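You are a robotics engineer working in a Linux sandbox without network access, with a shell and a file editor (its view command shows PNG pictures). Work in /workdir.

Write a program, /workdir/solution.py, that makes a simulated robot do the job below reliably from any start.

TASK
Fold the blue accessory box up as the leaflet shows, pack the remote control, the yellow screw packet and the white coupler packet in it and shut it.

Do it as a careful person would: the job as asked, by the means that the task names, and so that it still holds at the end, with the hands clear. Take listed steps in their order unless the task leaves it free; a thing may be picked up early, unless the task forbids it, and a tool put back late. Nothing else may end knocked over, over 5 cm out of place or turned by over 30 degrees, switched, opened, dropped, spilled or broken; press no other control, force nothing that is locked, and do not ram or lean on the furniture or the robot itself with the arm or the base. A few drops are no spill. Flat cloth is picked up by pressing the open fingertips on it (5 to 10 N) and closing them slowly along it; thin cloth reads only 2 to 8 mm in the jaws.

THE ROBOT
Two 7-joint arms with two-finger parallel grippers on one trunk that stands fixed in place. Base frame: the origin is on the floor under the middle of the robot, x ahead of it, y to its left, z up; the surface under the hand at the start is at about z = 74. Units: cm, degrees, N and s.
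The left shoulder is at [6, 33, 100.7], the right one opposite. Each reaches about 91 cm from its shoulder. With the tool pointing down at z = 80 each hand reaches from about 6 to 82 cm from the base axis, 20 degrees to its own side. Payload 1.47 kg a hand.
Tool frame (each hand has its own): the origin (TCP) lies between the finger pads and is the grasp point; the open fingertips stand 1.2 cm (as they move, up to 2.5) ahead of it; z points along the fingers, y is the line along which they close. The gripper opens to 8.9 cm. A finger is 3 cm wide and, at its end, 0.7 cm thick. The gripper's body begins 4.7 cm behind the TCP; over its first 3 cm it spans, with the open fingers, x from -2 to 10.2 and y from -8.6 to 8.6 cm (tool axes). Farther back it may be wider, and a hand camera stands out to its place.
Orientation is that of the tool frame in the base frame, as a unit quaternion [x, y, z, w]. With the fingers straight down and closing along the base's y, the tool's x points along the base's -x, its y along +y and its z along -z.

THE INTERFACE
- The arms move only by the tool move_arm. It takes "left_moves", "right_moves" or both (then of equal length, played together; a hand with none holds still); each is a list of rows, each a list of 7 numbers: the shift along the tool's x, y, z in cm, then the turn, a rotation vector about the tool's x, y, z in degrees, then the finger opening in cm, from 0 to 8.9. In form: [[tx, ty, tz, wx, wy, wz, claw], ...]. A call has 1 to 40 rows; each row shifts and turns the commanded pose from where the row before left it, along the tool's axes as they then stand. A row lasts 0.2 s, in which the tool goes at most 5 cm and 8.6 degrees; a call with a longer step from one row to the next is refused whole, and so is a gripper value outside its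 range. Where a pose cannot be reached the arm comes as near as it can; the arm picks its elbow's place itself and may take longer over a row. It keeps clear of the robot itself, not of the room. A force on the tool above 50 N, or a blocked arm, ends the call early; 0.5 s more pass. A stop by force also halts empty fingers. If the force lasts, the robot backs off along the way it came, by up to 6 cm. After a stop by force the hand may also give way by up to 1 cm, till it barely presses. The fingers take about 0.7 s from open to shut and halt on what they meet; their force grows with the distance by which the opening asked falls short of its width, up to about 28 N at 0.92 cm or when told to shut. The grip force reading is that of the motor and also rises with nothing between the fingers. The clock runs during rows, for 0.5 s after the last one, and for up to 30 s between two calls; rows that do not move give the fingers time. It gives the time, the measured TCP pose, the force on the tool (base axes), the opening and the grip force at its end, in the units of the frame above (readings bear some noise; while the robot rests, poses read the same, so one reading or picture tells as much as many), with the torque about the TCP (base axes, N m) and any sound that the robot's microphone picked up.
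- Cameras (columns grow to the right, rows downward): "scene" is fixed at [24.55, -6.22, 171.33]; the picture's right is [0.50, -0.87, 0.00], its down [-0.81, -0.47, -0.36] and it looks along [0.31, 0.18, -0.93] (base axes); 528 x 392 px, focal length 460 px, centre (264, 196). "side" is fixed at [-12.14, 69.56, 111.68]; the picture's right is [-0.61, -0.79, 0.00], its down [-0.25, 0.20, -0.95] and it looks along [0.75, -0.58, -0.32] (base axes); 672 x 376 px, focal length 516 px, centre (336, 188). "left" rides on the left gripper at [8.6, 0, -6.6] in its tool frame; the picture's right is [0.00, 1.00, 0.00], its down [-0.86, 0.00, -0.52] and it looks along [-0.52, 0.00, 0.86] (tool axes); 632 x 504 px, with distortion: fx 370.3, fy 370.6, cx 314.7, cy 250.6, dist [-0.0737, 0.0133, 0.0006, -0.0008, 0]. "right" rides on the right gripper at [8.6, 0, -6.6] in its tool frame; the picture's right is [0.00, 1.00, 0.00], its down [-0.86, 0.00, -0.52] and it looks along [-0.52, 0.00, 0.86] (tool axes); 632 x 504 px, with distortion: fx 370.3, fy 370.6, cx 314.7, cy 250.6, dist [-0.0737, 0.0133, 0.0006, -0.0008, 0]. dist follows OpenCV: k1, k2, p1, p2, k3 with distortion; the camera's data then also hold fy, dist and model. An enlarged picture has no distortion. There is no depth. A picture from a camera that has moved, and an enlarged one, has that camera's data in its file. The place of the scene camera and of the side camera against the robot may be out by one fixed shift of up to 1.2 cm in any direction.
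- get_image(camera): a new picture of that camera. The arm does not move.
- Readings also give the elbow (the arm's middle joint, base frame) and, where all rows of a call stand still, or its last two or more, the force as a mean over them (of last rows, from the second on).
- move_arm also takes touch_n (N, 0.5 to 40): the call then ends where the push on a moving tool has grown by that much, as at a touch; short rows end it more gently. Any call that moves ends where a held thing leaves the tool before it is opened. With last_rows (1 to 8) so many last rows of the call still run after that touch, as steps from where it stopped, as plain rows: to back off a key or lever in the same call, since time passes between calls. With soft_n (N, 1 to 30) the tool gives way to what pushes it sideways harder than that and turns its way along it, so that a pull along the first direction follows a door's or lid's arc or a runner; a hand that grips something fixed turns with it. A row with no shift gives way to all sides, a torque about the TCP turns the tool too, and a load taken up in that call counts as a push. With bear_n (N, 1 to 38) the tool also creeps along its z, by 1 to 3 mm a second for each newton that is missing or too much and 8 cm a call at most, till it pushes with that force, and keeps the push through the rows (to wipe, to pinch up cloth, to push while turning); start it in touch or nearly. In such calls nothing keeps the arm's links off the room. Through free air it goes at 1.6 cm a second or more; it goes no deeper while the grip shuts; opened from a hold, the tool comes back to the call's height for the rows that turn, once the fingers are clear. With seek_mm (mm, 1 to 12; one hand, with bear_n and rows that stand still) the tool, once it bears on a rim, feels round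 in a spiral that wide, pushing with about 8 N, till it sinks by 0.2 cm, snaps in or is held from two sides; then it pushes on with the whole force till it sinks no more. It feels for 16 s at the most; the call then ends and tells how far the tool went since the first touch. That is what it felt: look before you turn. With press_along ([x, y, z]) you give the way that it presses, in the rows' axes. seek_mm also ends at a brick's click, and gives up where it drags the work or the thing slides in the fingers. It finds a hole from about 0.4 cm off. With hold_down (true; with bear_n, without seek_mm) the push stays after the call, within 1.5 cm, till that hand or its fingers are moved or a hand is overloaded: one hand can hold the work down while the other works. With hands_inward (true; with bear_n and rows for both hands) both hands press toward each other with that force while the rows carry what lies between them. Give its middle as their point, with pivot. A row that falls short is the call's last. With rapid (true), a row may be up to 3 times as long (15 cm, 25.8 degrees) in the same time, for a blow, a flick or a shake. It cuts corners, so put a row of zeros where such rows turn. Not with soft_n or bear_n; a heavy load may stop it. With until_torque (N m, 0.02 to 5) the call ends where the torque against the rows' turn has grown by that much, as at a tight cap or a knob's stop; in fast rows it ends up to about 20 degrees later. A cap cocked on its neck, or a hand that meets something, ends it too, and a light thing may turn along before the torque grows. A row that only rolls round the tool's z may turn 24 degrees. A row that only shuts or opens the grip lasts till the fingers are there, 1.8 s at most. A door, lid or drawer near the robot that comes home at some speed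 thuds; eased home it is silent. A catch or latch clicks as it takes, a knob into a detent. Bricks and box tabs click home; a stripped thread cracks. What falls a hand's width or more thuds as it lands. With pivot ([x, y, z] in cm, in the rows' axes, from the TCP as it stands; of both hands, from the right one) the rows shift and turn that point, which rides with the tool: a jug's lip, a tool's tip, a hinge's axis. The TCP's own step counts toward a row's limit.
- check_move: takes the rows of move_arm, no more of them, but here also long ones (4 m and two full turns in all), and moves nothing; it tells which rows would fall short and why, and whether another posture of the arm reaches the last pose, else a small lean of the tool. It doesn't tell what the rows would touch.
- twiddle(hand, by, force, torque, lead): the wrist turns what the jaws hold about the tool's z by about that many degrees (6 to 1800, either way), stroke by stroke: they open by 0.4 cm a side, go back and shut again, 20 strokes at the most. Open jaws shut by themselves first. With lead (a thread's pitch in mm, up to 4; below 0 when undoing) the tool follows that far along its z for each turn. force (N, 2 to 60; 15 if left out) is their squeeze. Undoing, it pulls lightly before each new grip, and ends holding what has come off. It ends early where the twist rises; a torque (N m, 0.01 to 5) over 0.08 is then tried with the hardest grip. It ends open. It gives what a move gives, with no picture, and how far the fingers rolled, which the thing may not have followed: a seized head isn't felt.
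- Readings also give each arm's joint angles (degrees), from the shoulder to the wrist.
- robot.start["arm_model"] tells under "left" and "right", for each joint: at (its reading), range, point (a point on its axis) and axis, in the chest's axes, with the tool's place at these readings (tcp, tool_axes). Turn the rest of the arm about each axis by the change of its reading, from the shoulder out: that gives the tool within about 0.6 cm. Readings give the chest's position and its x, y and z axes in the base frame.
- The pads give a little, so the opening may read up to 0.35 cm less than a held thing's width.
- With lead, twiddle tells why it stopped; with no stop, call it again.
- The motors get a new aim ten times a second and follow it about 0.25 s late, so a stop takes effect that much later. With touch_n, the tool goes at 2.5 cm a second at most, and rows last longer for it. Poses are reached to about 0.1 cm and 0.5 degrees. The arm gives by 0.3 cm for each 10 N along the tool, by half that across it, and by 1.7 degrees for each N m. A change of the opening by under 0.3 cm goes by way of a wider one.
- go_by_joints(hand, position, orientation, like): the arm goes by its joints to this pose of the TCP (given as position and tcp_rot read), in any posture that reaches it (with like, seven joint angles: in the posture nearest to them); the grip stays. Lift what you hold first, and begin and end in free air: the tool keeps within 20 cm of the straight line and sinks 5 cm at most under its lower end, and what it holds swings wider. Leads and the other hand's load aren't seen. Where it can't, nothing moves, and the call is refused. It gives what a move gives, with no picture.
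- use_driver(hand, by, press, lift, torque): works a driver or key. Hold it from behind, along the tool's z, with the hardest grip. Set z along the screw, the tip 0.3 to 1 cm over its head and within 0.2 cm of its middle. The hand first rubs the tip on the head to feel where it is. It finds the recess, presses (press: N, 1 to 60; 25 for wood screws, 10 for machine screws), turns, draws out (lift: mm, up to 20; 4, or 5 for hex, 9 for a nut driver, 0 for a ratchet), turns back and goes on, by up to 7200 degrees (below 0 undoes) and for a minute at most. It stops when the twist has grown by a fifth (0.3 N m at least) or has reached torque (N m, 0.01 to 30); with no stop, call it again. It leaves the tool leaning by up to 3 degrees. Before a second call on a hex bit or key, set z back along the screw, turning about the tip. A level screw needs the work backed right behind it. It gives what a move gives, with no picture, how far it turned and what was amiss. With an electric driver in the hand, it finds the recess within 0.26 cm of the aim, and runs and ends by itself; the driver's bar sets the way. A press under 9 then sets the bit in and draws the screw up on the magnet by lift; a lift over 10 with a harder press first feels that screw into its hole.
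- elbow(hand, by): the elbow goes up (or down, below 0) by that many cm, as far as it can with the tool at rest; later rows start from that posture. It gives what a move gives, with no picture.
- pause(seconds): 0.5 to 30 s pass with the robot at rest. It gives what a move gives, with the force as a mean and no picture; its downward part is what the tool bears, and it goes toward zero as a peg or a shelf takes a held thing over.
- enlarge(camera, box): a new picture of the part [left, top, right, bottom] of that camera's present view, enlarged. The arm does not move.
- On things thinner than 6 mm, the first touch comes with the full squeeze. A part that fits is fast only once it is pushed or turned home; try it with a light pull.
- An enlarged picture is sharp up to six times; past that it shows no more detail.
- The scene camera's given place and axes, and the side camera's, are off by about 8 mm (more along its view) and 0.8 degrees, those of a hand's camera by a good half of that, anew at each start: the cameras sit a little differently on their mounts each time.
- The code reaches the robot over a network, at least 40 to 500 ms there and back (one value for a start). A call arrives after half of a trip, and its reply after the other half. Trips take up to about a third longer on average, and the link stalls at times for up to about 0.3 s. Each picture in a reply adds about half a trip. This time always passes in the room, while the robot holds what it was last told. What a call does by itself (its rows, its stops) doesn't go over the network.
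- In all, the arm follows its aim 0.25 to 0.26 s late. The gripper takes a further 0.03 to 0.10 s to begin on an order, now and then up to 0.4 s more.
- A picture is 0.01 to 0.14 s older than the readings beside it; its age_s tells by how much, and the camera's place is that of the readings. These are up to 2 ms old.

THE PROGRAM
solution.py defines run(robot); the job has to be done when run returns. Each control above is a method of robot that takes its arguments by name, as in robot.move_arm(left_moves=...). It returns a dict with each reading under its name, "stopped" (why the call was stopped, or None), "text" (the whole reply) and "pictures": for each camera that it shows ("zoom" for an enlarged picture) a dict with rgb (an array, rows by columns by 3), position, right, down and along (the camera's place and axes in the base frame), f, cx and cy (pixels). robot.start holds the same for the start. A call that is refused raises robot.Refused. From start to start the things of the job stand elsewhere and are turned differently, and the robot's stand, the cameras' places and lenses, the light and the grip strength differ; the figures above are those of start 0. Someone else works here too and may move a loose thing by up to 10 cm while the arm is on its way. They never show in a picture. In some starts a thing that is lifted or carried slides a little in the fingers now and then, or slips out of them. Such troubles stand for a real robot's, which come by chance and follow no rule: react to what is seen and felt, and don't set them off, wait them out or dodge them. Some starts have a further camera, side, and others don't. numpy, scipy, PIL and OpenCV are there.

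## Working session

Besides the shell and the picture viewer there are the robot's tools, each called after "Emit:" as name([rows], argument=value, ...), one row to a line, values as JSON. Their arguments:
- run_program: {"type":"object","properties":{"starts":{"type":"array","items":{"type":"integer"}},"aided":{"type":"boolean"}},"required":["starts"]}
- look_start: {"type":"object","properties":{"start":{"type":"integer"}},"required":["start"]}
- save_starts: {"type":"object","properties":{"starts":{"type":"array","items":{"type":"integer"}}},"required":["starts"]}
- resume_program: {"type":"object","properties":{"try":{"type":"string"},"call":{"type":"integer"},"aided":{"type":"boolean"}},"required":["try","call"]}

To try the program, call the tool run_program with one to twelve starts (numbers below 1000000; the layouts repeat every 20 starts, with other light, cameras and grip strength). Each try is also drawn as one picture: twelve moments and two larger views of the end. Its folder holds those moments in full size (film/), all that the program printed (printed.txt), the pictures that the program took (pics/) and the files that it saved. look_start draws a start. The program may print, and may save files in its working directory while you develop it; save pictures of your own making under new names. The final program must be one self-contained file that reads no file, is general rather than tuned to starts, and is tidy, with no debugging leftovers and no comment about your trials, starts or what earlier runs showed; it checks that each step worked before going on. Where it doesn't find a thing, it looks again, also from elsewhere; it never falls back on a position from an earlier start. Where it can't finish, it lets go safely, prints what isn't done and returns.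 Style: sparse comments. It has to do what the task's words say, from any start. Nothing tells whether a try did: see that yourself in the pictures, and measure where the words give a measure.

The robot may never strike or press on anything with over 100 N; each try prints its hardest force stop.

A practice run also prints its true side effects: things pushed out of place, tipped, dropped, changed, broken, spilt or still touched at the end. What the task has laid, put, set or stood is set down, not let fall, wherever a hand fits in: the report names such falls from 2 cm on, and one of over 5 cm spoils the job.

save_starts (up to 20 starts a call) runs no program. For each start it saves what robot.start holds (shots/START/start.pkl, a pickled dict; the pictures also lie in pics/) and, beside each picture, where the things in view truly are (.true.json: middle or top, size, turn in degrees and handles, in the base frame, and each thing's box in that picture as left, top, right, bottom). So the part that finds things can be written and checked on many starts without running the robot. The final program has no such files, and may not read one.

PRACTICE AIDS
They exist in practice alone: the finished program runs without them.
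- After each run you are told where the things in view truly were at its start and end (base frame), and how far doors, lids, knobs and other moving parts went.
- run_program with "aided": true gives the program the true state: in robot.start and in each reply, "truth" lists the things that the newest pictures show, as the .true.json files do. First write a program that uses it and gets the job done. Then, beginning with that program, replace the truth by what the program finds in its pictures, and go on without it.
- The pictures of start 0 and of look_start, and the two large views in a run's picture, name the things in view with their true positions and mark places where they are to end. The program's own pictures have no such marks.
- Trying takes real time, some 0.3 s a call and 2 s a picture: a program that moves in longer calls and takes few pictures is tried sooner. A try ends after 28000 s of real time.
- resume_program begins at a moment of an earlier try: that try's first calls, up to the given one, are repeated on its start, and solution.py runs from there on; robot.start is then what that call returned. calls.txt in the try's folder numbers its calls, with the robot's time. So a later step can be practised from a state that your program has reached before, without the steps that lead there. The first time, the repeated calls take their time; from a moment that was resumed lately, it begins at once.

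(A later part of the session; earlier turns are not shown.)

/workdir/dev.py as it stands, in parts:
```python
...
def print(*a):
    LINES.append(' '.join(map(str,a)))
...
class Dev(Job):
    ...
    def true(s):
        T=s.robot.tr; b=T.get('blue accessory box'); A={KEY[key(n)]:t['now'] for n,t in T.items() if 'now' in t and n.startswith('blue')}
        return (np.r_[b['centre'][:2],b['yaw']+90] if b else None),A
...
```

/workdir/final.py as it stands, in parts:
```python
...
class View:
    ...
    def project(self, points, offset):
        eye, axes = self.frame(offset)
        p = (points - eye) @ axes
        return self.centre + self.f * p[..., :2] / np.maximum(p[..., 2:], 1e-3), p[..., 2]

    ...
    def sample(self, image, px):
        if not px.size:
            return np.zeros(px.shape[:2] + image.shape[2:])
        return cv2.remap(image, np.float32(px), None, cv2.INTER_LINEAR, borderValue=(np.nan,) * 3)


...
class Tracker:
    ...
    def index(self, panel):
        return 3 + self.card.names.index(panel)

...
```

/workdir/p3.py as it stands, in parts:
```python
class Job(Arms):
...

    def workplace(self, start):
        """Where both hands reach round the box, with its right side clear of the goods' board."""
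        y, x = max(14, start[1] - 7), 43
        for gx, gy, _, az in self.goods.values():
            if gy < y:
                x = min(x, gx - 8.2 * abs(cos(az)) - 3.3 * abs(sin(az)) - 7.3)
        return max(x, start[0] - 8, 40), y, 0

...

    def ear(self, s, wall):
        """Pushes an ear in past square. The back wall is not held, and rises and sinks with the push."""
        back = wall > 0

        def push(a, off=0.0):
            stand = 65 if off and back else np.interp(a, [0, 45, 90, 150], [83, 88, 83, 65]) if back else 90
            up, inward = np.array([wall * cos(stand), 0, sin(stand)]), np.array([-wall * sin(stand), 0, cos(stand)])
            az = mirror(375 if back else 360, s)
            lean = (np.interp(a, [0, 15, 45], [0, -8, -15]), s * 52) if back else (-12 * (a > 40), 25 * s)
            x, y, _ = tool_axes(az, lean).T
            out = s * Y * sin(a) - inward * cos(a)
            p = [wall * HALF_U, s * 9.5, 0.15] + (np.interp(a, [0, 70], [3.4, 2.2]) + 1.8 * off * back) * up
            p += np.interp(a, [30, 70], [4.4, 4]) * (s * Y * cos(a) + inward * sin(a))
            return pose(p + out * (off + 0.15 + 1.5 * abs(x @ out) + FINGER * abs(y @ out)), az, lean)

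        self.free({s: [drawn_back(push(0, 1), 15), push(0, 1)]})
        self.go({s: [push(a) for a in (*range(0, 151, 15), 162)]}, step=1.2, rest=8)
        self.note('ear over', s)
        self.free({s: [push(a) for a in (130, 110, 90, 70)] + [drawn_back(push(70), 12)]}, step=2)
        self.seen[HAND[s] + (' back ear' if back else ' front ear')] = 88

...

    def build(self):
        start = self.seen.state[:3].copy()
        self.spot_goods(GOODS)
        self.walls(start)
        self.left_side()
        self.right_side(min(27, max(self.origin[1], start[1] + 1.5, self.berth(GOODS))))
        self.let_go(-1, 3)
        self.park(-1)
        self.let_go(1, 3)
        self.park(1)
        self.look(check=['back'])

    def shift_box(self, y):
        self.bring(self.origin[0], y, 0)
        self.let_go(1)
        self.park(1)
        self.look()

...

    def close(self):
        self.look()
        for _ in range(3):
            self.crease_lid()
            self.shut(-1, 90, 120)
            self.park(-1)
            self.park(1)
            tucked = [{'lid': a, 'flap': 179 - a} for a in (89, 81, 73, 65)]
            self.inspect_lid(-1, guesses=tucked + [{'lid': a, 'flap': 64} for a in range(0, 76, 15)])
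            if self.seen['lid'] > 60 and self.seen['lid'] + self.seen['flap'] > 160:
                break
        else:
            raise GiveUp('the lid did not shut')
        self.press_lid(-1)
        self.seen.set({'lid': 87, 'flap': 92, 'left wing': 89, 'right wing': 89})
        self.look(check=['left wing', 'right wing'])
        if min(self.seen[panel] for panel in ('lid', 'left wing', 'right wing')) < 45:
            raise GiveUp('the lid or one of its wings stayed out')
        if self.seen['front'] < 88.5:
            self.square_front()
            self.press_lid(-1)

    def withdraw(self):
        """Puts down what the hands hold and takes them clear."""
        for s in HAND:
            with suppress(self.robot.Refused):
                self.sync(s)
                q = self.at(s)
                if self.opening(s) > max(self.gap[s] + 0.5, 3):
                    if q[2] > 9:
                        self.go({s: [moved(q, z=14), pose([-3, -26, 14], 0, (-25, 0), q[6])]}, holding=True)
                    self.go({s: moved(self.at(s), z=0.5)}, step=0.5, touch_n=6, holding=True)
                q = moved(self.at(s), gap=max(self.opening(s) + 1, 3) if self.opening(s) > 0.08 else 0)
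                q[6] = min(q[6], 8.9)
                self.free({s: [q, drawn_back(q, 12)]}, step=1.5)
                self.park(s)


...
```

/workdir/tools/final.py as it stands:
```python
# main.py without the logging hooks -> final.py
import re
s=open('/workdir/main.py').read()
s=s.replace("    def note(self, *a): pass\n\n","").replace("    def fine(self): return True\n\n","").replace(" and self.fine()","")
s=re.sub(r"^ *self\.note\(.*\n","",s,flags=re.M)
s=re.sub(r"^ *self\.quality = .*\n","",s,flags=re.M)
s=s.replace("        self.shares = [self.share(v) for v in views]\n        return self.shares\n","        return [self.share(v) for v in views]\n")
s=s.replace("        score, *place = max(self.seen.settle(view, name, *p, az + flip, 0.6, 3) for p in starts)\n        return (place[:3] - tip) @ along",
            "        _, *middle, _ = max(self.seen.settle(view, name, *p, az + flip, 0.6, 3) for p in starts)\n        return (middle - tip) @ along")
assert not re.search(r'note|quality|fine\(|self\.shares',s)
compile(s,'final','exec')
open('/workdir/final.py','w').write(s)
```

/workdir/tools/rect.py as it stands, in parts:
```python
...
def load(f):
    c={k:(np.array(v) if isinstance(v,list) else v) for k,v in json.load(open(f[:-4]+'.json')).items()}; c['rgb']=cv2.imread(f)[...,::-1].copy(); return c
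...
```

```bash
cd /workdir && sed -n 1144,1214p solution.py; sed -n 194,228p solution.py; sed -n 418,470p solution.py; ls shots/6 shots/6/pics; python - <<'E'
import json,glob
for i in range(20):
    f=glob.glob(f'shots/{i}/pics/*scene.true.json')[0]
    t=json.load(open(f))
    if i==6: print(json.dumps(t)[:1500])
E
cat tools/fake.py | head -150; cat tools/harness.py
```

```text
    def shut(self, s, stand, bend):
        """One finger takes the lid down, the other curls the flap in behind the front wall."""
        hinge = self.lid_hinge(stand) + s * 2 * Y

        def ray(a):
            return Z * cos(a) - X * sin(a)

        def claw(tilt, bend, d, room=0.0):
            lean, corner = 0.35 * max(tilt, 0), hinge + LID * ray(tilt)
            front = corner + d * ray(tilt + bend) + 0.15 * ray(tilt + bend - 90)
            back = corner + 0.15 * ray(tilt - 90)
            back = back + ray(tilt) * ((front - back) @ ray(lean)) / cos(tilt - lean) + room * X
            return pose((front + back) / 2, 180 + 90 * s, (-lean, 0), np.linalg.norm(back - front))

        def press(tilt, lean, gap=7.5):
            return pose(hinge + 6.9 * ray(tilt) + 0.15 * ray(tilt - 90), 180 + 90 * s, (-lean, 0), gap, X, gap / 2)

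        stop = pose([HALF_U + 1.75, -7 * s, 5.6], mirror(360, -s), (8, -40 * s))
        self.free({-s: [moved(stop, du=2, dv=-16 * s, z=20), moved(stop, du=2, dv=-10 * s, z=10), moved(stop, du=2), stop]})
        tilt = min(self.seen['lid'] + 1.6 * (self.seen['back'] - stand) - 0.8, 46)
        start = claw(tilt, 100, 4.3, 1.5)
        self.free({s: [moved(start, dv=12 * s, dz=11), moved(start, dz=11), moved(start, dz=6)]})
        caught = self.go({s: [start, claw(tilt, 112, 4.8, 1), claw(tilt, 112, 5.3)]}, step=1, rest=1) and self.last[HAND[s] + '_finger_force'] < 6
        if caught:
            for tilts in ((5, 13, 20, 26, 32, 38, 44), (50, 55), (59, 62), (66, 72)):
                path = [claw(a, np.interp(a, [20, 45, 62, 72], [112, bend, bend, 110]), np.interp(a, [58, 70], [5.3, 3.8])) for a in tilts if a > tilt]
                self.go({s: path or self.at(s)}, step=0.8)
            for p in (press(71, 8, 5.9), press(72, 8), press(78, 16), press(84, 24), press(90, 24)):
                self.go({s: p}, step=0.6, rest=1)
        loose = moved(self.at(s), du=-0.3 * caught, dz=2, gap=7.5)
        self.free({s: [loose, moved(loose, du=-0.5, z=max(20, loose[2] + 7))], -s: [moved(stop, du=1.5), moved(stop, du=2, dv=-10 * s, z=14)]})

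    def press_lid(self, s):
        """Presses the tucked lid level with the rims and feels whether it stays there."""
        spot = pose([-3.8, 0, 7.45], mirror(360, s))
        self.free({s: [moved(spot, z=16), moved(spot, z=11)]})
        for _ in range(4):
            self.go({s: moved(spot, dz=0.4)}, step=0.2, rest=2, touch_n=3)
            if self.at(s, True)[2] < 8 and self.force(s)[2] < 2:
                break
            self.go({s: spot}, step=0.2, rest=2, touch_n=22)
            self.reach_height(s, spot[2], 25)
            self.free({s: moved(spot, z=10)})
        else:
            raise GiveUp('the lid does not stay down')
        self.park(s)

    def square_front(self):
        """Squeezes the box between both hands, which stands a leaning front wall up against the flap."""
        def beside(s, off, z=5.6):
            return pose([s * (HALF_U + 1.65 + off), 0, z], mirror(360, s), (8 * s, 25 * s))

        self.free({s: [moved(beside(s, 2, 18), dv=14 * s), beside(s, 2, 13), beside(s, 1.8, 9), beside(s, 1.8)] for s in HAND})
        self.go({s: beside(s, -1) for s in HAND}, step=0.1, touch_n=10)
        self.free({s: [beside(s, 1.8), beside(s, 2, 13)] for s in HAND}, step=1.5)
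        for s in HAND:
            self.park(s)
        self.look()

    def inspect_lid(self, s, **options):
        """Looks at the lid in profile, and from above with the arm out of the way."""
        self.free({s: peek(np.array([-3, 0, 11]), mirror(450, s), (0, 45 * s), 34, 0)}, step=4.5)
        view = self.view(HAND[s])
        self.park(s)
        self.look(views=[view], **options)

    def crease_lid(self):
        """Folds the flap and the wings, while the other hand steadies the box by its front wall."""
        for _ in range(3):
            for s in (-1, 1):
                flap, wing = s < 0 and self.seen['flap'] < 48, self.seen[HAND[s] + ' wing'] < 78
class View:
    def __init__(self, camera, picture):
        self.camera, self.f, self.centre = camera, picture['f'], np.array([picture['cx'], picture['cy']]) - 0.5
        self.position = np.array(picture['position'], float)
        self.axes = np.column_stack([picture['right'], picture['down'], picture['along']])
        rgb = np.float32(picture['rgb'])
        if 'dist' in picture:
            K = [np.array([[self.f, 0, self.centre[0]], [0, fy, self.centre[1]], [0, 0, 1]]) for fy in (picture['fy'], self.f)]
            rgb = cv2.undistort(rgb, K[0], np.array(picture['dist'], float), None, K[1])
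        self.rgb, self.size = cv2.GaussianBlur(rgb, (0, 0), 0.6), np.array(rgb.shape[1::-1])
        r, g, b = np.moveaxis(self.rgb, 2, 0)
        self.blue = np.minimum(b - r, 2.5 * (b - g)) / (r + g + b + 40) - 0.08
        self.tint = b - r

    def frame(self, offset):
        return self.position + self.axes @ offset[:3], self.axes @ Rot.from_rotvec(offset[3:], degrees=True).as_matrix()

    def project(self, points, offset):
        eye, axes = self.frame(offset)
        p = (points - eye) @ axes
        return self.centre + self.f * p[..., :2] / np.maximum(p[..., 2:], 1e-3), p[..., 2]

    def rays(self, px, axes):
        return np.pad((px - self.centre) / self.f, ((0, 0), (0, 1)), constant_values=1) @ axes.T

    def sample(self, image, px):
        if not px.size:
            return np.zeros(px.shape[:2] + image.shape[2:])
        return cv2.remap(image, np.float32(px), None, cv2.INTER_LINEAR, borderValue=(np.nan,) * 3)


CAMERAS = ['scene', 'left', 'right']
MOUNT_SPREAD = [[1, 1, 1.5, 0.8, 0.8, 0.8]] + 2 * [[0.4, 0.4, 0.4, 0.45, 0.45, 0.45]]


class Arms:
    """Moves the fingertips through poses given in the box's frame: u to the lid, v to the left, z up from the table."""

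    def __init__(self, robot):
        self.robot, self.last, self.clicks = robot, robot.start, 0
        self.origin, self.axes = TABLE * Z, np.eye(3)
        self.p, self.R, self.gap, self.adrift = {}, {}, {}, {}
        for s in HAND:
            self.sync(s)
            gap = self.opening(s)
            self.gap[s] = min(gap, 8.9) if gap > 0.1 else 0.0

    def local(self, point):
        return self.axes.T @ (point - self.origin)

    def sync(self, s):
        self.p[s] = np.array(self.last[HAND[s] + '_position'], float)
        self.R[s] = Rot.from_quat(self.last[HAND[s] + '_tcp_rot']).as_matrix()
        self.adrift[s] = False

    def opening(self, s):
        return self.last[HAND[s] + '_finger_gap']

    def force(self, s):
        return self.axes.T @ self.last.get(HAND[s] + '_mean force', self.last[HAND[s] + '_ft_force'])

    def at(self, s, measured=False):
        p, R, gap = self.p[s], self.R[s], self.gap[s]
        if measured:
            p, gap = self.last[HAND[s] + '_position'], self.opening(s)
            R = Rot.from_quat(self.last[HAND[s] + '_tcp_rot']).as_matrix()
        az, lean = tool_angles(self.axes.T @ R, 180 + 140 * s)
        return pose(self.local(p + R[:, 2] * tip_reach(gap)), az, lean, gap)

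    def row(self, s, q):
        R = self.axes @ tool_axes(q[3], q[4:6])
        p = self.origin + self.axes @ q[:3] - R[:, 2] * tip_reach(q[6])
        row = [*(self.R[s].T @ (p - self.p[s])), *Rot.from_matrix(self.R[s].T @ R).as_rotvec(degrees=True), np.clip(q[6], 0, 8.9)]
        self.p[s], self.R[s], self.gap[s] = p, R, row[6]
        return [round(float(x), 5) for x in row]

    def go(self, paths, step=3.5, turn=8.0, rest=0, holding=False, **options):
        track = in_rows({s: np.vstack([self.at(s), *np.atleast_2d(path)]) for s, path in paths.items()}, step, turn)
        track = {s: rows + rows[-1:] * rest for s, rows in track.items()}
        for first in range(0, max(map(len, track.values())), 40):
            moves = {HAND[s] + '_moves': [self.row(s, q) for q in rows[first:first + 40]] for s, rows in track.items()}
            self.last = self.robot.move_arm(**moves, **options)
            self.clicks += str(self.last.get('heard')).count('click')
            stop = self.last['stopped'] or ''
            failed = stop or 'out of reach' in self.last['text']
            if failed or 'bear_n' in options:
                for s in track:
                    self.sync(s)
shots/6:
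pics
start.pkl

shots/6/pics:
000_left.json
000_left.png
000_left.true.json
000_right.json
000_right.png
000_right.true.json
000_scene.json
000_scene.png
000_scene.true.json
000_side.json
000_side.png
000_side.true.json
{"time_s": 0.0, "things": [{"name": "blue accessory box", "centre": [47.3, 22.7, 74.1], "size": [19.6, 12.3, 0.3], "yaw": -74.0, "tilt": 0, "foot_top_z": [74.0, 74.3], "box": [163, 223, 256, 302]}, {"name": "remote control", "centre": [73.4, 7.6, 75.8], "size": [4.0, 11.0, 1.6], "yaw": -85.0, "tilt": 0, "foot_top_z": [75.0, 76.6], "box": [307, 210, 345, 251]}, {"name": "blue accessory box inside", "top": [47.7, 22.9, 74.3], "size": [15.2, 9.6], "yaw": -74.0}, {"name": "yellow screw packet", "centre": [74.0, 0.2, 75.8], "size": [4.6, 7.0, 1.6], "yaw": -85.0, "tilt": 0, "foot_top_z": [75.0, 76.6], "box": [333, 232, 365, 265]}, {"name": "white coupler packet", "centre": [74.6, -7.2, 75.8], "size": [4.2, 8.4, 1.7], "yaw": -85.0, "tilt": 0, "foot_top_z": [75.0, 76.7], "box": [357, 248, 391, 286]}, {"name": "red t-shirt", "centre": [52.0, -27.0, 77.3], "corners": [[44.8, -35.4, 76.9], [62.4, -35.8, 77.0], [65.9, -19.6, 75.3], [41.6, -16.0, 76.0]], "top_z": 83.3, "box": [357, 328, 438, 392]}, {"name": "grey washing basket", "centre": [53.0, -27.6, 76.0], "size": [30.0, 27.5, 4.0], "yaw": -90.0, "tilt": 0, "foot_top_z": [74.0, 78.0], "box": [359, 306, 468, 392]}, {"name": "blue accessory box right inner wall", "centre": [53.3, 2.2, 74.1], "handles": [[54.1, -0.5, 74.1]], "moves": "turns", "axis": [-0.96, -0.28, 0.0], "pivot": [52.3, 5.6, 74.1], "now": 0.0, "shut_open": [90.0, 0.0], "box": [261, 275, 309, 330]}, {"name": "blue accessory box left front ear", "centre": [34.6, 31.8, 74.1
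# dry run of solution.py on a kinematic robot: crashes, long rows, reach and arm-arm clearance.  usage: fake.py [layouts|all] 
import sys,pickle,runpy,json,os,io,contextlib,numpy as np
sys.path.insert(0,'/workdir/tools')
from arm import *
class Refused(Exception): pass
class Fake:
    Refused=Refused
    def __init__(s,n):
        s.start=pickle.load(open(f'/workdir/shots/{n}/start.pkl','rb')); s.s=dict(s.start); s.s['text']=''; s.s['stopped']=None
        t=json.load(open(f'/workdir/shots/{n}/pics/000_scene.true.json')); s.s['truth']=t if isinstance(t,list) else t['things']; s.t=0; s.things={}
        for c in('scene','side','left','right'):
            t=json.load(open(f'/workdir/shots/{n}/pics/000_{c}.true.json')); s.things.update({x['name']:x for x in (t if isinstance(t,list) else t['things'])})
        s.q={h:np.radians(s.s[h+'_joint angles']) for h in M}; s.off=np.array(s.s['chest position'])-CH; s.bad={}; s.n=0
        s.sp={h:spheres(h,s.q[h],8) for h in M}
    def where(s):
        f=sys._getframe(); o=''
        while f:
            if f.f_code.co_filename.endswith(('main.py','solution.py')) and f.f_code.co_name not in('go','free','bear','run','hold_down','lift_off','fly','guarded','let_go'): o=o or f'{f.f_code.co_name}:{f.f_lineno}'
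            f=f.f_back
        return o
    def flag(s,kind,val,txt):
        k=(s.where(),kind)
        if k not in s.bad or val<s.bad[k][0]: s.bad[k]=(val,txt)
    def move_arm(s,left_moves=None,right_moves=None,**k):
        s.s=dict(s.s); s.n+=1; R={h:r for h,r in(('left',left_moves),('right',right_moves)) if r}; n=len(left_moves or right_moves); assert n<=40
        for i in range(n):
            for h,rows in R.items():
                r=rows[i]; p=np.array(s.s[h+'_position'],float); Q=Rot.from_quat(s.s[h+'_tcp_rot'])
                assert np.linalg.norm(r[:3])<=5 and np.linalg.norm(r[3:6])<=8.6 and 0<=r[6]<=8.9,(h,r)
                p=p+Q.apply(r[:3]); Q=Q*Rot.from_rotvec(r[3:6],degrees=True)
                s.s[h+'_position']=p; s.s[h+'_tcp_rot']=Q.as_quat(); s.s[h+'_finger_gap']=r[6]
                if np.abs(r[:6]).max()<1e-3: continue
                qo=s.q[h]; s.q[h]=q=ik(h,s.q[h],p-s.off,Q.as_matrix(),2); s.sp[h]=sp=spheres(h,q,r[6]); s.s[h+'_joint angles']=np.degrees(q)
                m=np.degrees(np.minimum(q-M[h]['rng'][:,0],M[h]['rng'][:,1]-q)); m[3]=min(np.degrees(q[3])-25,m[3])
                if m.min()<4: s.flag('J'+h[0],m.min(),f'{h[0]}J{m.argmin()+1}={np.degrees(q[m.argmin()]):.0f}')
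                if np.degrees(q[5])<int(os.environ.get('J6',12)): s.flag('J6'+h[0],q[5],f'{h[0]}J6={np.degrees(q[5]):.0f}')
                if i and np.degrees(abs(q-qo).max())>25: s.flag('jump'+h[0],-abs(q-qo).max(),f'{h[0]}jump{np.degrees(abs(q-qo).max()):.0f}')
                if abs(swivel(h,q))>70: s.flag('sw'+h[0],-abs(swivel(h,q)),f'{h[0]}sw{swivel(h,q):.0f}')
                z=[(c[2]-r_-74,nm) for c,r_,nm in zip(*sp) if nm not in('base','finger')]
                if min(z)[0]<0.8: s.flag('z'+h[0],min(z)[0],f'{h[0]}{min(z)[1]} low {min(z)[0]:.1f}')
                own=[j for j,nm in enumerate(sp[2]) if nm in('base',)],[j for j,nm in enumerate(sp[2]) if nm in('wrist','body','cam','knuckle','finger')]
                c=clear(*[(sp[0][j],sp[1][j],[sp[2][x] for x in j]) for j in own])
                if c[0]<2: s.flag('self'+h[0],c[0],f'{h[0]}self {c[0]:.1f}')
            c=clear(s.sp['left'],s.sp['right'])
            if c[0]<float(os.environ.get('C',1.2)): s.flag('c',c[0],'%.1f %s/%s'%c)
        s.t+=0.5+0.2*n
        if os.environ.get('V'): print(s.where(),*[h[0]+str(np.degrees(s.q[h]).round().astype(int)) for h in R],file=sys.stderr)
        return s.s
    def go_by_joints(s,hand,position,orientation,like=None):
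        s.s=dict(s.s); q=np.radians(like) if like is not None else s.q[hand]
        s.q[hand]=q=ik(hand,q,np.array(position)-s.off,Rot.from_quat(orientation).as_matrix(),30); s.sp[hand]=spheres(hand,q,8)
        s.s[hand+'_position']=np.array(position,float); s.s[hand+'_tcp_rot']=orientation; s.s[hand+'_joint angles']=np.degrees(q); s.t+=4
        return s.s
    def get_image(s,camera): return s.s
    def pause(s,seconds): return s.s
    def enlarge(s,camera,box): return dict(pictures=dict(zoom=dict(rgb=np.zeros((4,4,3),np.uint8))))
def one(n):
    f=Fake(n)
    with contextlib.redirect_stdout(io.StringIO()): runpy.run_path('/workdir/solution.py')['run'](f)
    return f'{n} t{f.t:.0f} '+'; '.join(f'{k[0]} {v[1]}' for k,v in f.bad.items())
if __name__=='__main__':
    os.chdir('/tmp'); os.environ['FAKE']='1'; a=sys.argv[1:] or ['0']
    import multiprocessing as mp
    for o in mp.Pool(2).imap(one,range(20) if a==['all'] else map(int,a)): print(o)
import sys,os; sys.path.insert(0,'/workdir')
from dev import *
def run(robot):
    j=Dry(robot) if os.environ.get('FAKE') else Dev(robot)
    guarded(j,j.work)
```

```bash
cd /workdir && cat > tools/edge.py <<'E'
import sys,json,glob,pickle,numpy as np,cv2
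sys.path.insert(0,'/workdir')
from final import View
tiles=[]
for i in range(20):
    ds=[d for d in sorted(glob.glob('runs/0[56]*_start*')) if int(d.split('start')[1])%20==i and d[5:8] in('057','061')]
    d=ds[-1]
    f=sorted(glob.glob(d+'/pics/*scene.json'))[1]
    c=json.load(open(f)); c['rgb']=cv2.imread(f[:-4]+'png')[...,::-1]
    v=View('scene',c)
    xs=np.arange(70,15,-0.2); ys=np.arange(50,-14,-0.2)
    P=np.stack([*np.meshgrid(xs,ys,indexing='ij'),np.full((len(xs),len(ys)),74.)],-1)
    im=np.nan_to_num(v.sample(v.rgb,v.project(P,np.zeros(6))[0])).astype(np.uint8)[...,::-1].copy()
    for x in (20,25,30,35,40):
        r=int((70-x)/0.2); cv2.line(im,(0,r),(25,r),(0,255,255),1); cv2.line(im,(295,r),(320,r),(0,255,255),1); cv2.putText(im,str(x),(27,r+4),0,0.35,(0,255,255),1)
    t=json.load(open(f'shots/{i}/pics/000_scene.true.json'))['things']
    b=[x for x in t if x['name']=='blue accessory box']
    cv2.putText(im,f'{i} {b[0]["centre"][:2] if b else ""}',(5,15),0,0.5,(255,255,255),1)
    tiles.append(im)
cv2.imwrite('/tmp/edges.png',np.vstack([np.hstack(tiles[k:k+5]) for k in range(0,20,5)]))
E
python tools/edge.py
```

```text
Traceback (most recent call last):
  File "/workdir/tools/edge.py", line 8, in <module>
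    f=sorted(glob.glob(d+'/pics/*scene.json'))[1]
      ~~~~~~~~~~~~~~~~~~~~~~~~~~~~~~~~~~~~~~~~^^^
IndexError: list index out of range
```

```bash
cd /workdir && for d in runs/057* runs/061*; do echo $d $(ls $d/pics | grep -c scene.json); done | tr '\n' ';'; sed -i "s#f=sorted(glob.glob(d+'/pics/\*scene.json'))\[1\]#f=(sorted(glob.glob(d+'/pics/*scene.json'))[1:] or [f'shots/{i}/pics/000_scene.json'])[0]#" tools/edge.py && python tools/edge.py
```

```text
runs/057_start100 0;runs/057_start101 0;runs/057_start102 0;runs/057_start103 0;runs/057_start104 0;runs/057_start105 0;runs/057_start106 0;runs/057_start107 0;runs/057_start108 0;runs/057_start109 0;runs/057_start110 0;runs/057_start111 0;runs/061_start112 2;runs/061_start113 2;runs/061_start114 2;runs/061_start115 2;runs/061_start116 2;runs/061_start117 2;runs/061_start118 3;runs/061_start119 2;runs/061_start120 2;runs/061_start126 2;runs/061_start127 2;runs/061_start130 2;ls: cannot access 'runs/057_start100/pics': No such file or directory
ls: cannot access 'runs/057_start101/pics': No such file or directory
ls: cannot access 'runs/057_start102/pics': No such file or directory
ls: cannot access 'runs/057_start103/pics': No such file or directory
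ls: cannot access 'runs/057_start104/pics': No such file or directory
ls: cannot access 'runs/057_start105/pics': No such file or directory
ls: cannot access 'runs/057_start106/pics': No such file or directory
ls: cannot access 'runs/057_start107/pics': No such file or directory
ls: cannot access 'runs/057_start108/pics': No such file or directory
ls: cannot access 'runs/057_start109/pics': No such file or directory
ls: cannot access 'runs/057_start110/pics': No such file or directory
ls: cannot access 'runs/057_start111/pics': No such file or directory
```

View /tmp/edges.png

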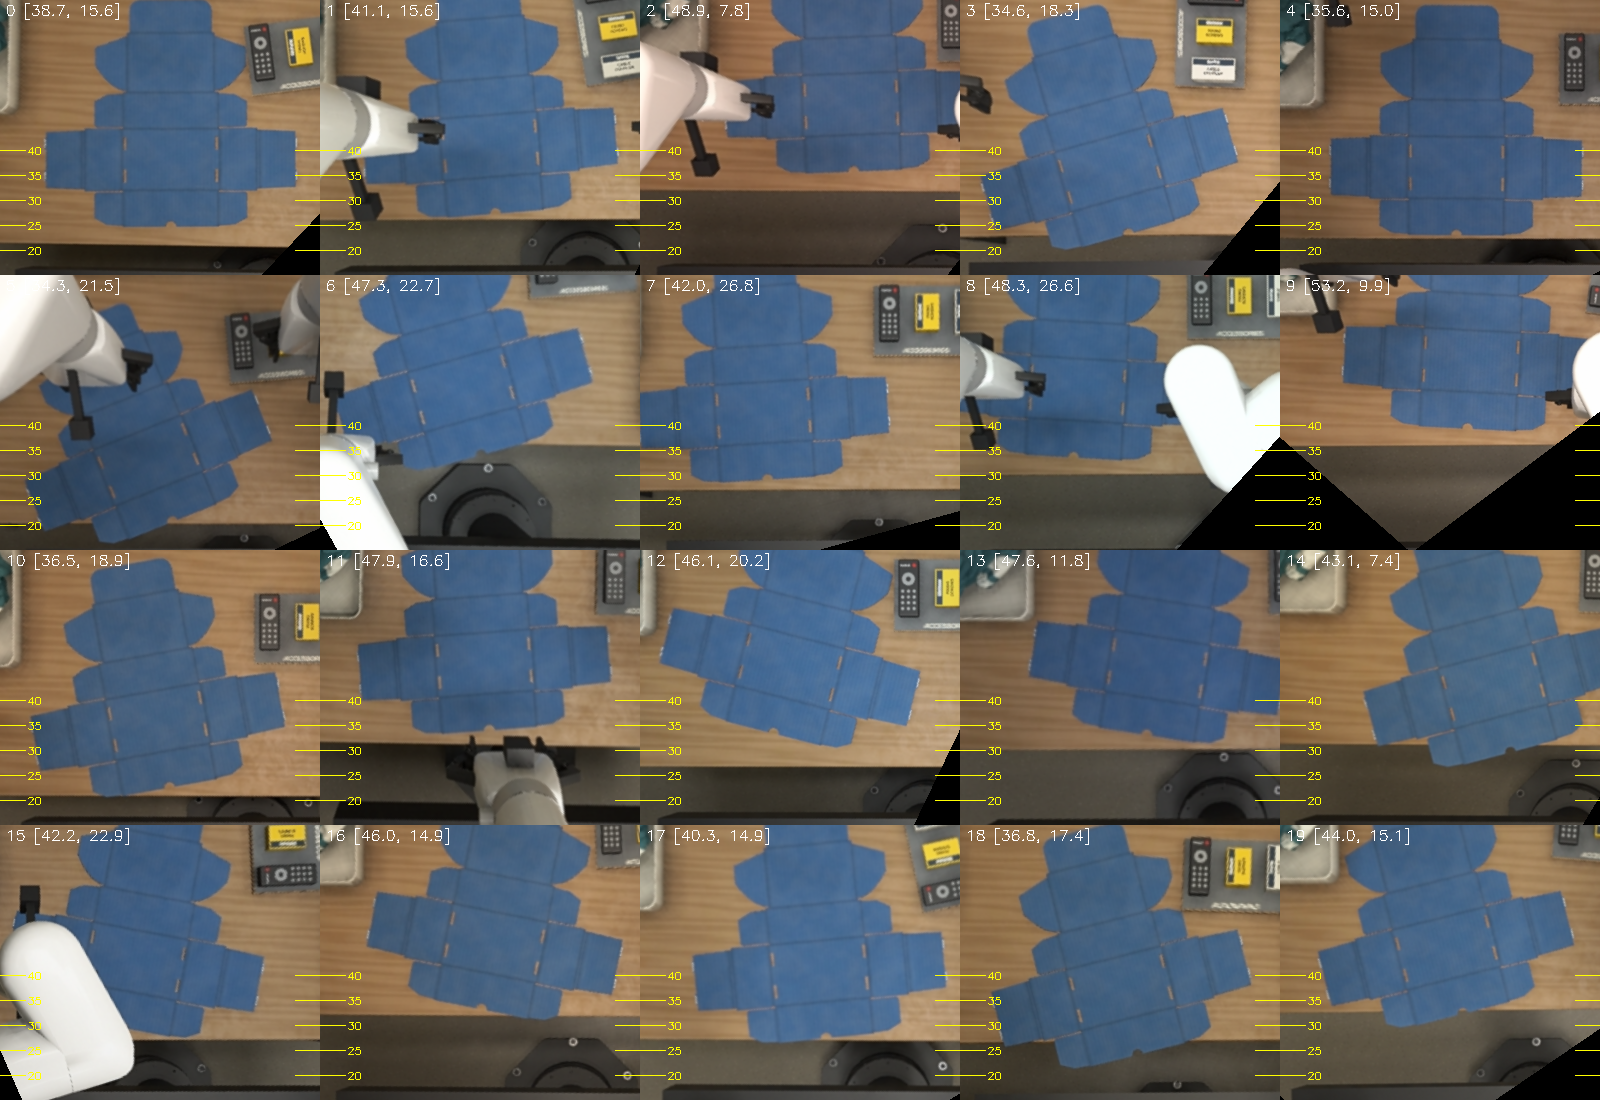

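```bash
cd /workdir && df -h . | tail -1 && cp final.py tools/final_061.py && cp p3.py tools/p3_061.py && python - <<'E'
s=open('p3.py').read()
def rep(a,b):
    global s
    assert s.count(a)==1,(a,s.count(a))
    s=s.replace(a,b)
print(s[s.index('    def close(self)'):s.index('    def withdraw')])
print(s[s.index('    def build(self)'):s.index('    def shift_box')])
print(s[s.index('    def workplace'):s.index('    def ear(')])
print(s[:900])
E
cat dev.py; cat tools/log.py
```

```text
/dev/vda        252G  4.3G   77G   6% /
    def close(self):
        self.look()
        for _ in range(3):
            self.crease_lid()
            self.shut(-1, 90, 120)
            self.park(-1)
            self.park(1)
            tucked = [{'lid': a, 'flap': 179 - a} for a in (89, 81, 73, 65)]
            self.inspect_lid(-1, guesses=tucked + [{'lid': a, 'flap': 64} for a in range(0, 76, 15)])
            if self.seen['lid'] > 60 and self.seen['lid'] + self.seen['flap'] > 160:
                break
        else:
            raise GiveUp('the lid did not shut')
        self.press_lid(-1)
        self.seen.set({'lid': 87, 'flap': 92, 'left wing': 89, 'right wing': 89})
        self.look(check=['left wing', 'right wing'])
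        if min(self.seen[panel] for panel in ('lid', 'left wing', 'right wing')) < 45:
            raise GiveUp('the lid or one of its wings stayed out')
        if self.seen['front'] < 88.5:
            self.square_front()
            self.press_lid(-1)


    def build(self):
        start = self.seen.state[:3].copy()
        self.spot_goods(GOODS)
        self.walls(start)
        self.left_side()
        self.right_side(min(27, max(self.origin[1], start[1] + 1.5, self.berth(GOODS))))
        self.let_go(-1, 3)
        self.park(-1)
        self.let_go(1, 3)
        self.park(1)
        self.look(check=['back'])


    def workplace(self, start):
        """Where both hands reach round the box, with its right side clear of the goods' board."""
        y, x = max(14, start[1] - 7), 43
        for gx, gy, _, az in self.goods.values():
            if gy < y:
                x = min(x, gx - 8.2 * abs(cos(az)) - 3.3 * abs(sin(az)) - 7.3)
        return max(x, start[0] - 8, 40), y, 0

    def walls(self, start):
        self.front_wall()
        self.park(-1)
        near = self.origin - self.axes[:, 0] * np.clip(self.origin[0] - 41, 0, 6.5)
        near -= self.axes[:, 1] * np.clip(np.linalg.norm((near + self.axes @ [12.4, -6.5, 0])[:2] - SHOULDER) - 71, 0, 4)
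        if np.linalg.norm(near - self.origin) > 1:
            self.bring(*near[:2], self.seen.state[2])
        self.back_wall()
        self.park(-1)
        self.bring(*self.workplace(start))


class Job(Arms):
    def __init__(self, robot):
        super().__init__(robot)
        self.seen, self.goods, self.locked = Tracker(), {}, []
        self.scene = View('scene', robot.start['pictures']['scene'])

    def note(self, *a): pass

    def view(self, camera):
        return View(camera, self.robot.get_image(camera=camera)['pictures'][camera])

    def close_up(self, points):
        px = self.scene.project(points, self.seen.offset(self.scene))[0]
        box = np.clip([px.min(0) - 14, px.max(0) + 14], [[0, 0], [40, 40]], [self.scene.size - 40, self.scene.size])
        return View('scene', self.robot.enlarge(camera='scene', box=[int(x) for x in box.ravel()])['pictures']['zoom'])

    def adopt(self):
        self.origin, self.axes = np.array([*self.seen.state[:2], TABLE]), rot(Z, self.seen.state[2])

    def look(self, *hands, check=(), guesses=({},), views=()):
        """Fit
import sys, cv2, pickle, os, time, glob, json; sys.path.insert(0,'/workdir')
from main import *
import main
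np.set_printoptions(precision=2, suppress=True, linewidth=200)
KEY={'fw':'front','bw':'back','l':'lid','tf':'flap'}
for c,h in(('l','left'),('r','right')): KEY.update({c+'fe':h+' front ear',c+'be':h+' back ear',c+'lw':h+' wing',c+'ow':h+' outer',c+'wt':h+' rim',c+'iw':h+' inner'})
def key(n): return ''.join(w[0] for w in n[19:].split())
import builtins
LINES=[]
def print(*a):
    LINES.append(' '.join(map(str,a)))
class Spy:
    def __init__(s,r): s.r=r; s.start=r.start; s.n=0; s.log=[('start',{},{a:b for a,b in r.start.items() if a not in('pictures','truth')})]; s.Refused=r.Refused; s.tr={}; s.pics=[]; s.t0=time.time()
    def __getattr__(s,k):
        f=getattr(s.r,k)
        def g(**kw):
            s.n+=1; o=f(**kw)
            if k not in('get_image','enlarge'):
                s.log.append((k,kw,{a:b for a,b in o.items() if a not in('pictures','truth')},s.n,{(key(t['name']) if 'now' in t else t['name'][:3]):(t['now'] if 'now' in t else [*t['centre'],t['yaw']+90,t['tilt']]) for t in o.get('truth') or [] if 'now' in t or 'centre' in t and t['name'][:3] in('blu','yel','whi','rem')})); s.tr={}
                e=[l for l in o['text'].split('\n') if not l.startswith(('stops so far','t:','left_','right_','chest','left joints','right joints'))]
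                if e and 'changed by as much' not in e[0]: print('   >>',s.n,' '.join(e).replace('out of reach, approached as far as the arm can','short').replace('; the commanded pose is now the measured one','').replace('the arm would','')[:150])
            else:
                p=dict(next(iter(o['pictures'].values()))); p['rgb']=cv2.imencode('.png',p['rgb'])[1]; s.pics.append((kw['camera'],p))
            s.tr.update({t['name']:t for t in o.get('truth') or []})
            return o
        return g
class Dev(Job):
    peep=False; fix=False; quiet=('landed',)
    def __init__(s,robot,n0=0):
        r=Spy(robot); r.n=n0; s.rec=[]; s.mem={}
        if 'scene' not in robot.start.get('pictures',{}): r.start=dict(robot.start,pictures=robot.get_image(camera='scene')['pictures'])
        super().__init__(r)
    squared=False
    def square_front(s): s.squared=True; super().square_front()
    def work(s):
        s.survey(); s.build(); s.pack(); s.close()
        if not s.squared: print('FORCED'); s.square_front(); s.press_lid(-1)
    drops={}
    fails={}
    def fine(s):
        if not hasattr(s,'todo'): s.todo=next((list(d) for k,d in s.fails.items() if np.linalg.norm(s.rec[0]['state'][:2]-k)<0.8),[0,0])
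        k=int(bool(s.locked))
        if s.todo[k]: s.todo[k]=0; print('TEST RETRY',k); return False
        return True
    def pack(s):
        y0=s.rec[0]['state'][:2]
        s.drop=next((dict(d) for k,d in s.drops.items() if np.linalg.norm(y0-k)<0.8),{}); super().pack()
    def lower(s,name,k):
        s.now=name; return super().lower(name,k)
    def fetch(s):
        name=s.now; v=s.drop.pop(name[:3],None)
        if v is None: return super().fetch()
        q=pose([-2.2 if v<-10 else -0.6,v,13],0,(-25,0),s.gap[-1]); s.go({-1:s.route(q)},holding=True); s.go({-1:moved(q,gap=7)},rest=4); print('TEST DROP',name,v); return False
    def true(s):
        T=s.robot.tr; b=T.get('blue accessory box'); A={KEY[key(n)]:t['now'] for n,t in T.items() if 'now' in t and n.startswith('blue')}
        return (np.r_[b['centre'][:2],b['yaw']+90] if b else None),A
    def look(s,*a,**k):
        s.prior=s.seen.state.copy(); s.robot.pics=s.robot.pics[-1:] if k.get('views') else []
        return super().look(*a,**k)
    def note(s,tag,h=None,extra=None):
        o=f'[{s.robot.n}] {tag}:'; S=s.seen; inv={v:k for k,v in KEY.items()}
        if extra is None:
            for k in ([h] if h else HAND): o+=f' {HAND[k][0]}{s.at(k,True)[:3].round(1)} F{s.force(k).round()} g{s.opening(k):.2f}'+(f" {s.last[HAND[k]+'_finger_force']:.0f}N" if s.opening(k)>.1 else '')
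            if s.peep and (s.peep is True or tag in s.peep): s.robot.get_image(camera='scene')
            P,A=s.true(); ch={k:v for k,v in A.items() if abs(v-s.mem.get(k,0))>(0.9 if k in('front','back') else 2.5)}; s.mem.update(ch)
            o+=' '+' '.join(f'{inv[k]}={v:.0f}' for k,v in ch.items())
            if P is not None and abs(P-S.state[:3]).max()>0.6: o+=f' box{(P-S.state[:3]).round(1)}'
            if tag not in s.quiet: print(o)
            return
        P,A=s.true(); T=dict(s.robot.tr)
        s.rec.append(dict(tag=tag,n=s.robot.n,pics=s.robot.pics,truth=T,prior=getattr(s,'prior',None),state=S.state.copy(),offsets=S.offsets.copy(),extra=extra,goods=dict(s.goods),
                          p=dict(s.p),R=dict(s.R),gap=dict(s.gap))); s.robot.pics=[]
        if tag in('look','survey'):
            o+=f' {S.state[:3].round(1)} sh{np.round(S.shares,1)}'
            if P is not None:
                e=S.state[:3]-P; o+=f' e{e.round(2)}'
                if abs(e[:2]).max()>0.6 or abs(e[2])>2: o+=' OFF'
            for k in S.card.names[1:]:
                if k in A and (k in extra or abs(A[k]-S[k])>(2 if k in('front','back') else 5)) or k in extra: o+=f' {inv[k]}={S[k]:.1f}/{A.get(k,np.nan):.0f}'
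                if k in A and abs(A[k]-S[k])>(4 if k in('front','back') else 9): o+='!'
            s.mem.update(A)
        else:
            for name,place,*_ in ([(n,s.goods.get(n)) for n in extra] if tag=='goods' else [extra]):
                t=T.get(name); o+=f' {name[:3]}'
                if place is None: o+=' NONE'
                elif tag=='held': o+=f' score{extra[5]:.2f} off{extra[6]:.2f}'
                elif tag=='stowed': o+=f' {s.local(place[:3]).round(2)} az{place[3]-S.state[2]:.0f}'
                if t:
                    g=np.r_[t['centre'][:2],t['foot_top_z'][0],t['yaw']+90]
                    if place is None: o+=str(g)
                    else:
                        e=place-g; e[3]=(e[3]+90)%180-90; o+=f' e{e.round(1)}'
                        if abs(e[:3]).max()>(2 if tag=='goods' else 0.7) or abs(e[3])>8: o+=' OFF'
                    if t['tilt']: o+=f" tilt{t['tilt']}"
        print(o)
    def save(s):
        pickle.dump(s.robot.log,open('log.pkl','wb')); pickle.dump(s.rec,open('rec.pkl','wb')); print('t',s.last['t'],'real',round(time.time()-s.robot.t0))
    def restore(s,run,n):
        r=[x for x in pickle.load(open(glob.glob(f'/workdir/runs/{run}*/rec.pkl')[0],'rb')) if x['n']<=n][-1]
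        s.seen.state,s.seen.offsets,s.goods=r['state'],r['offsets'],r['goods']; s.adopt()
        L=[x for x in pickle.load(open(glob.glob(f'/workdir/runs/{run}*/log.pkl')[0],'rb'))[1:] if x[3]<=n]
        for k in HAND:
            g=[x[1][HAND[k]+'_moves'][-1][6] for x in L if HAND[k]+'_moves' in x[1]]
            if g: s.gap[k]=g[-1]
class Dry(Job):
    def __init__(s,robot):
        super().__init__(robot); s.T=robot.things
        def find(view,name,near,radius,floors):
            t=s.T[name]
            return np.r_[t['centre'][:2],75,t['yaw']+90] if radius>10 else np.r_[near[:2],floors[0],s.seen.state[2]]
        b=s.T['blue accessory box']
        def search(v): s.seen.state[:3]=*b['centre'][:2],b['yaw']+90; return True
        s.slid=lambda *a:0; s.holds=lambda w:True; s.seen.find=find; s.seen.search=search; s.seen.fit=lambda *a,**k:[1]
    def work(s): s.survey(); s.build(); s.pack(); s.close(); s.square_front(); s.press_lid(-1)
    def view(s,c): return None
    def close_up(s,p): return None
    def look(s,*a,**k): s.seen.set(k.get('guesses',[{}])[0]); return 0
    def opening(s,k):
        g=super().opening(k); return 0.9 if sys._getframe(1).f_code.co_name=='right_side' else 0.2 if g<0.05 else g+1 if sys._getframe(1).f_code.co_name=='holds' else g
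    def note(s,tag,*a): s.clicks+=tag=='pressed'
    def land(s,k): pass
    def fine(s):
        s.nf=getattr(s,'nf',0)+1; return s.nf%2==0 or not os.environ.get('RETRY')
    def hold_down(s,*a,**k): super().hold_down(*a,**k); return True
def guarded(j,f):
    try: f()
    except GiveUp as e: print('GIVEUP',e); isinstance(j,Dry) and builtins.print('GIVEUP',e,file=sys.stderr); j.withdraw()
    finally:
        if hasattr(j,'save'): j.save(); open('dbg.txt','w').write('\n'.join(LINES)+'\n'); builtins.print('\n'.join(LINES[-2:]))
# log.py RUNDIR from to : calls with pose, force and (if logged) truth changes
import pickle,sys,numpy as np
np.set_printoptions(precision=1,suppress=True,linewidth=220)
L=pickle.load(open(f'/workdir/runs/{sys.argv[1]}/log.pkl','rb')); mem={}
for e in L[1:]:
    k,kw,o,n=e[:4]; T=e[4] if len(e)>4 else {}
    ch={a:b for a,b in T.items() if np.abs(np.array(b)-mem.get(a,0)).max()>(0.9 if np.ndim(b)==0 else 0.15)}; mem.update(ch)
    if int(sys.argv[2])<=n<=int(sys.argv[3]):
        hs=[h for h in('left','right') if h+'_moves' in kw or kw.get('hand')==h]
        print(n,'t%.0f'%o['t'],k[:4],'bear%s'%kw['bear_n'] if 'bear_n' in kw else '',*[f"{h[0]}{'*%d'%len(kw.get(h+'_moves',[])) if h in hs else ''}{np.array(o[h+'_position'])} F{np.array(o[h+'_ft_force']).round()} g{o[h+'_finger_gap']:.1f}" for h in('left','right') if h in hs or len(sys.argv)>4],(o['stopped'] or '')[:60],*[f'{a}={np.round(b,1) if np.ndim(b) else round(b)}' for a,b in ch.items()])
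```

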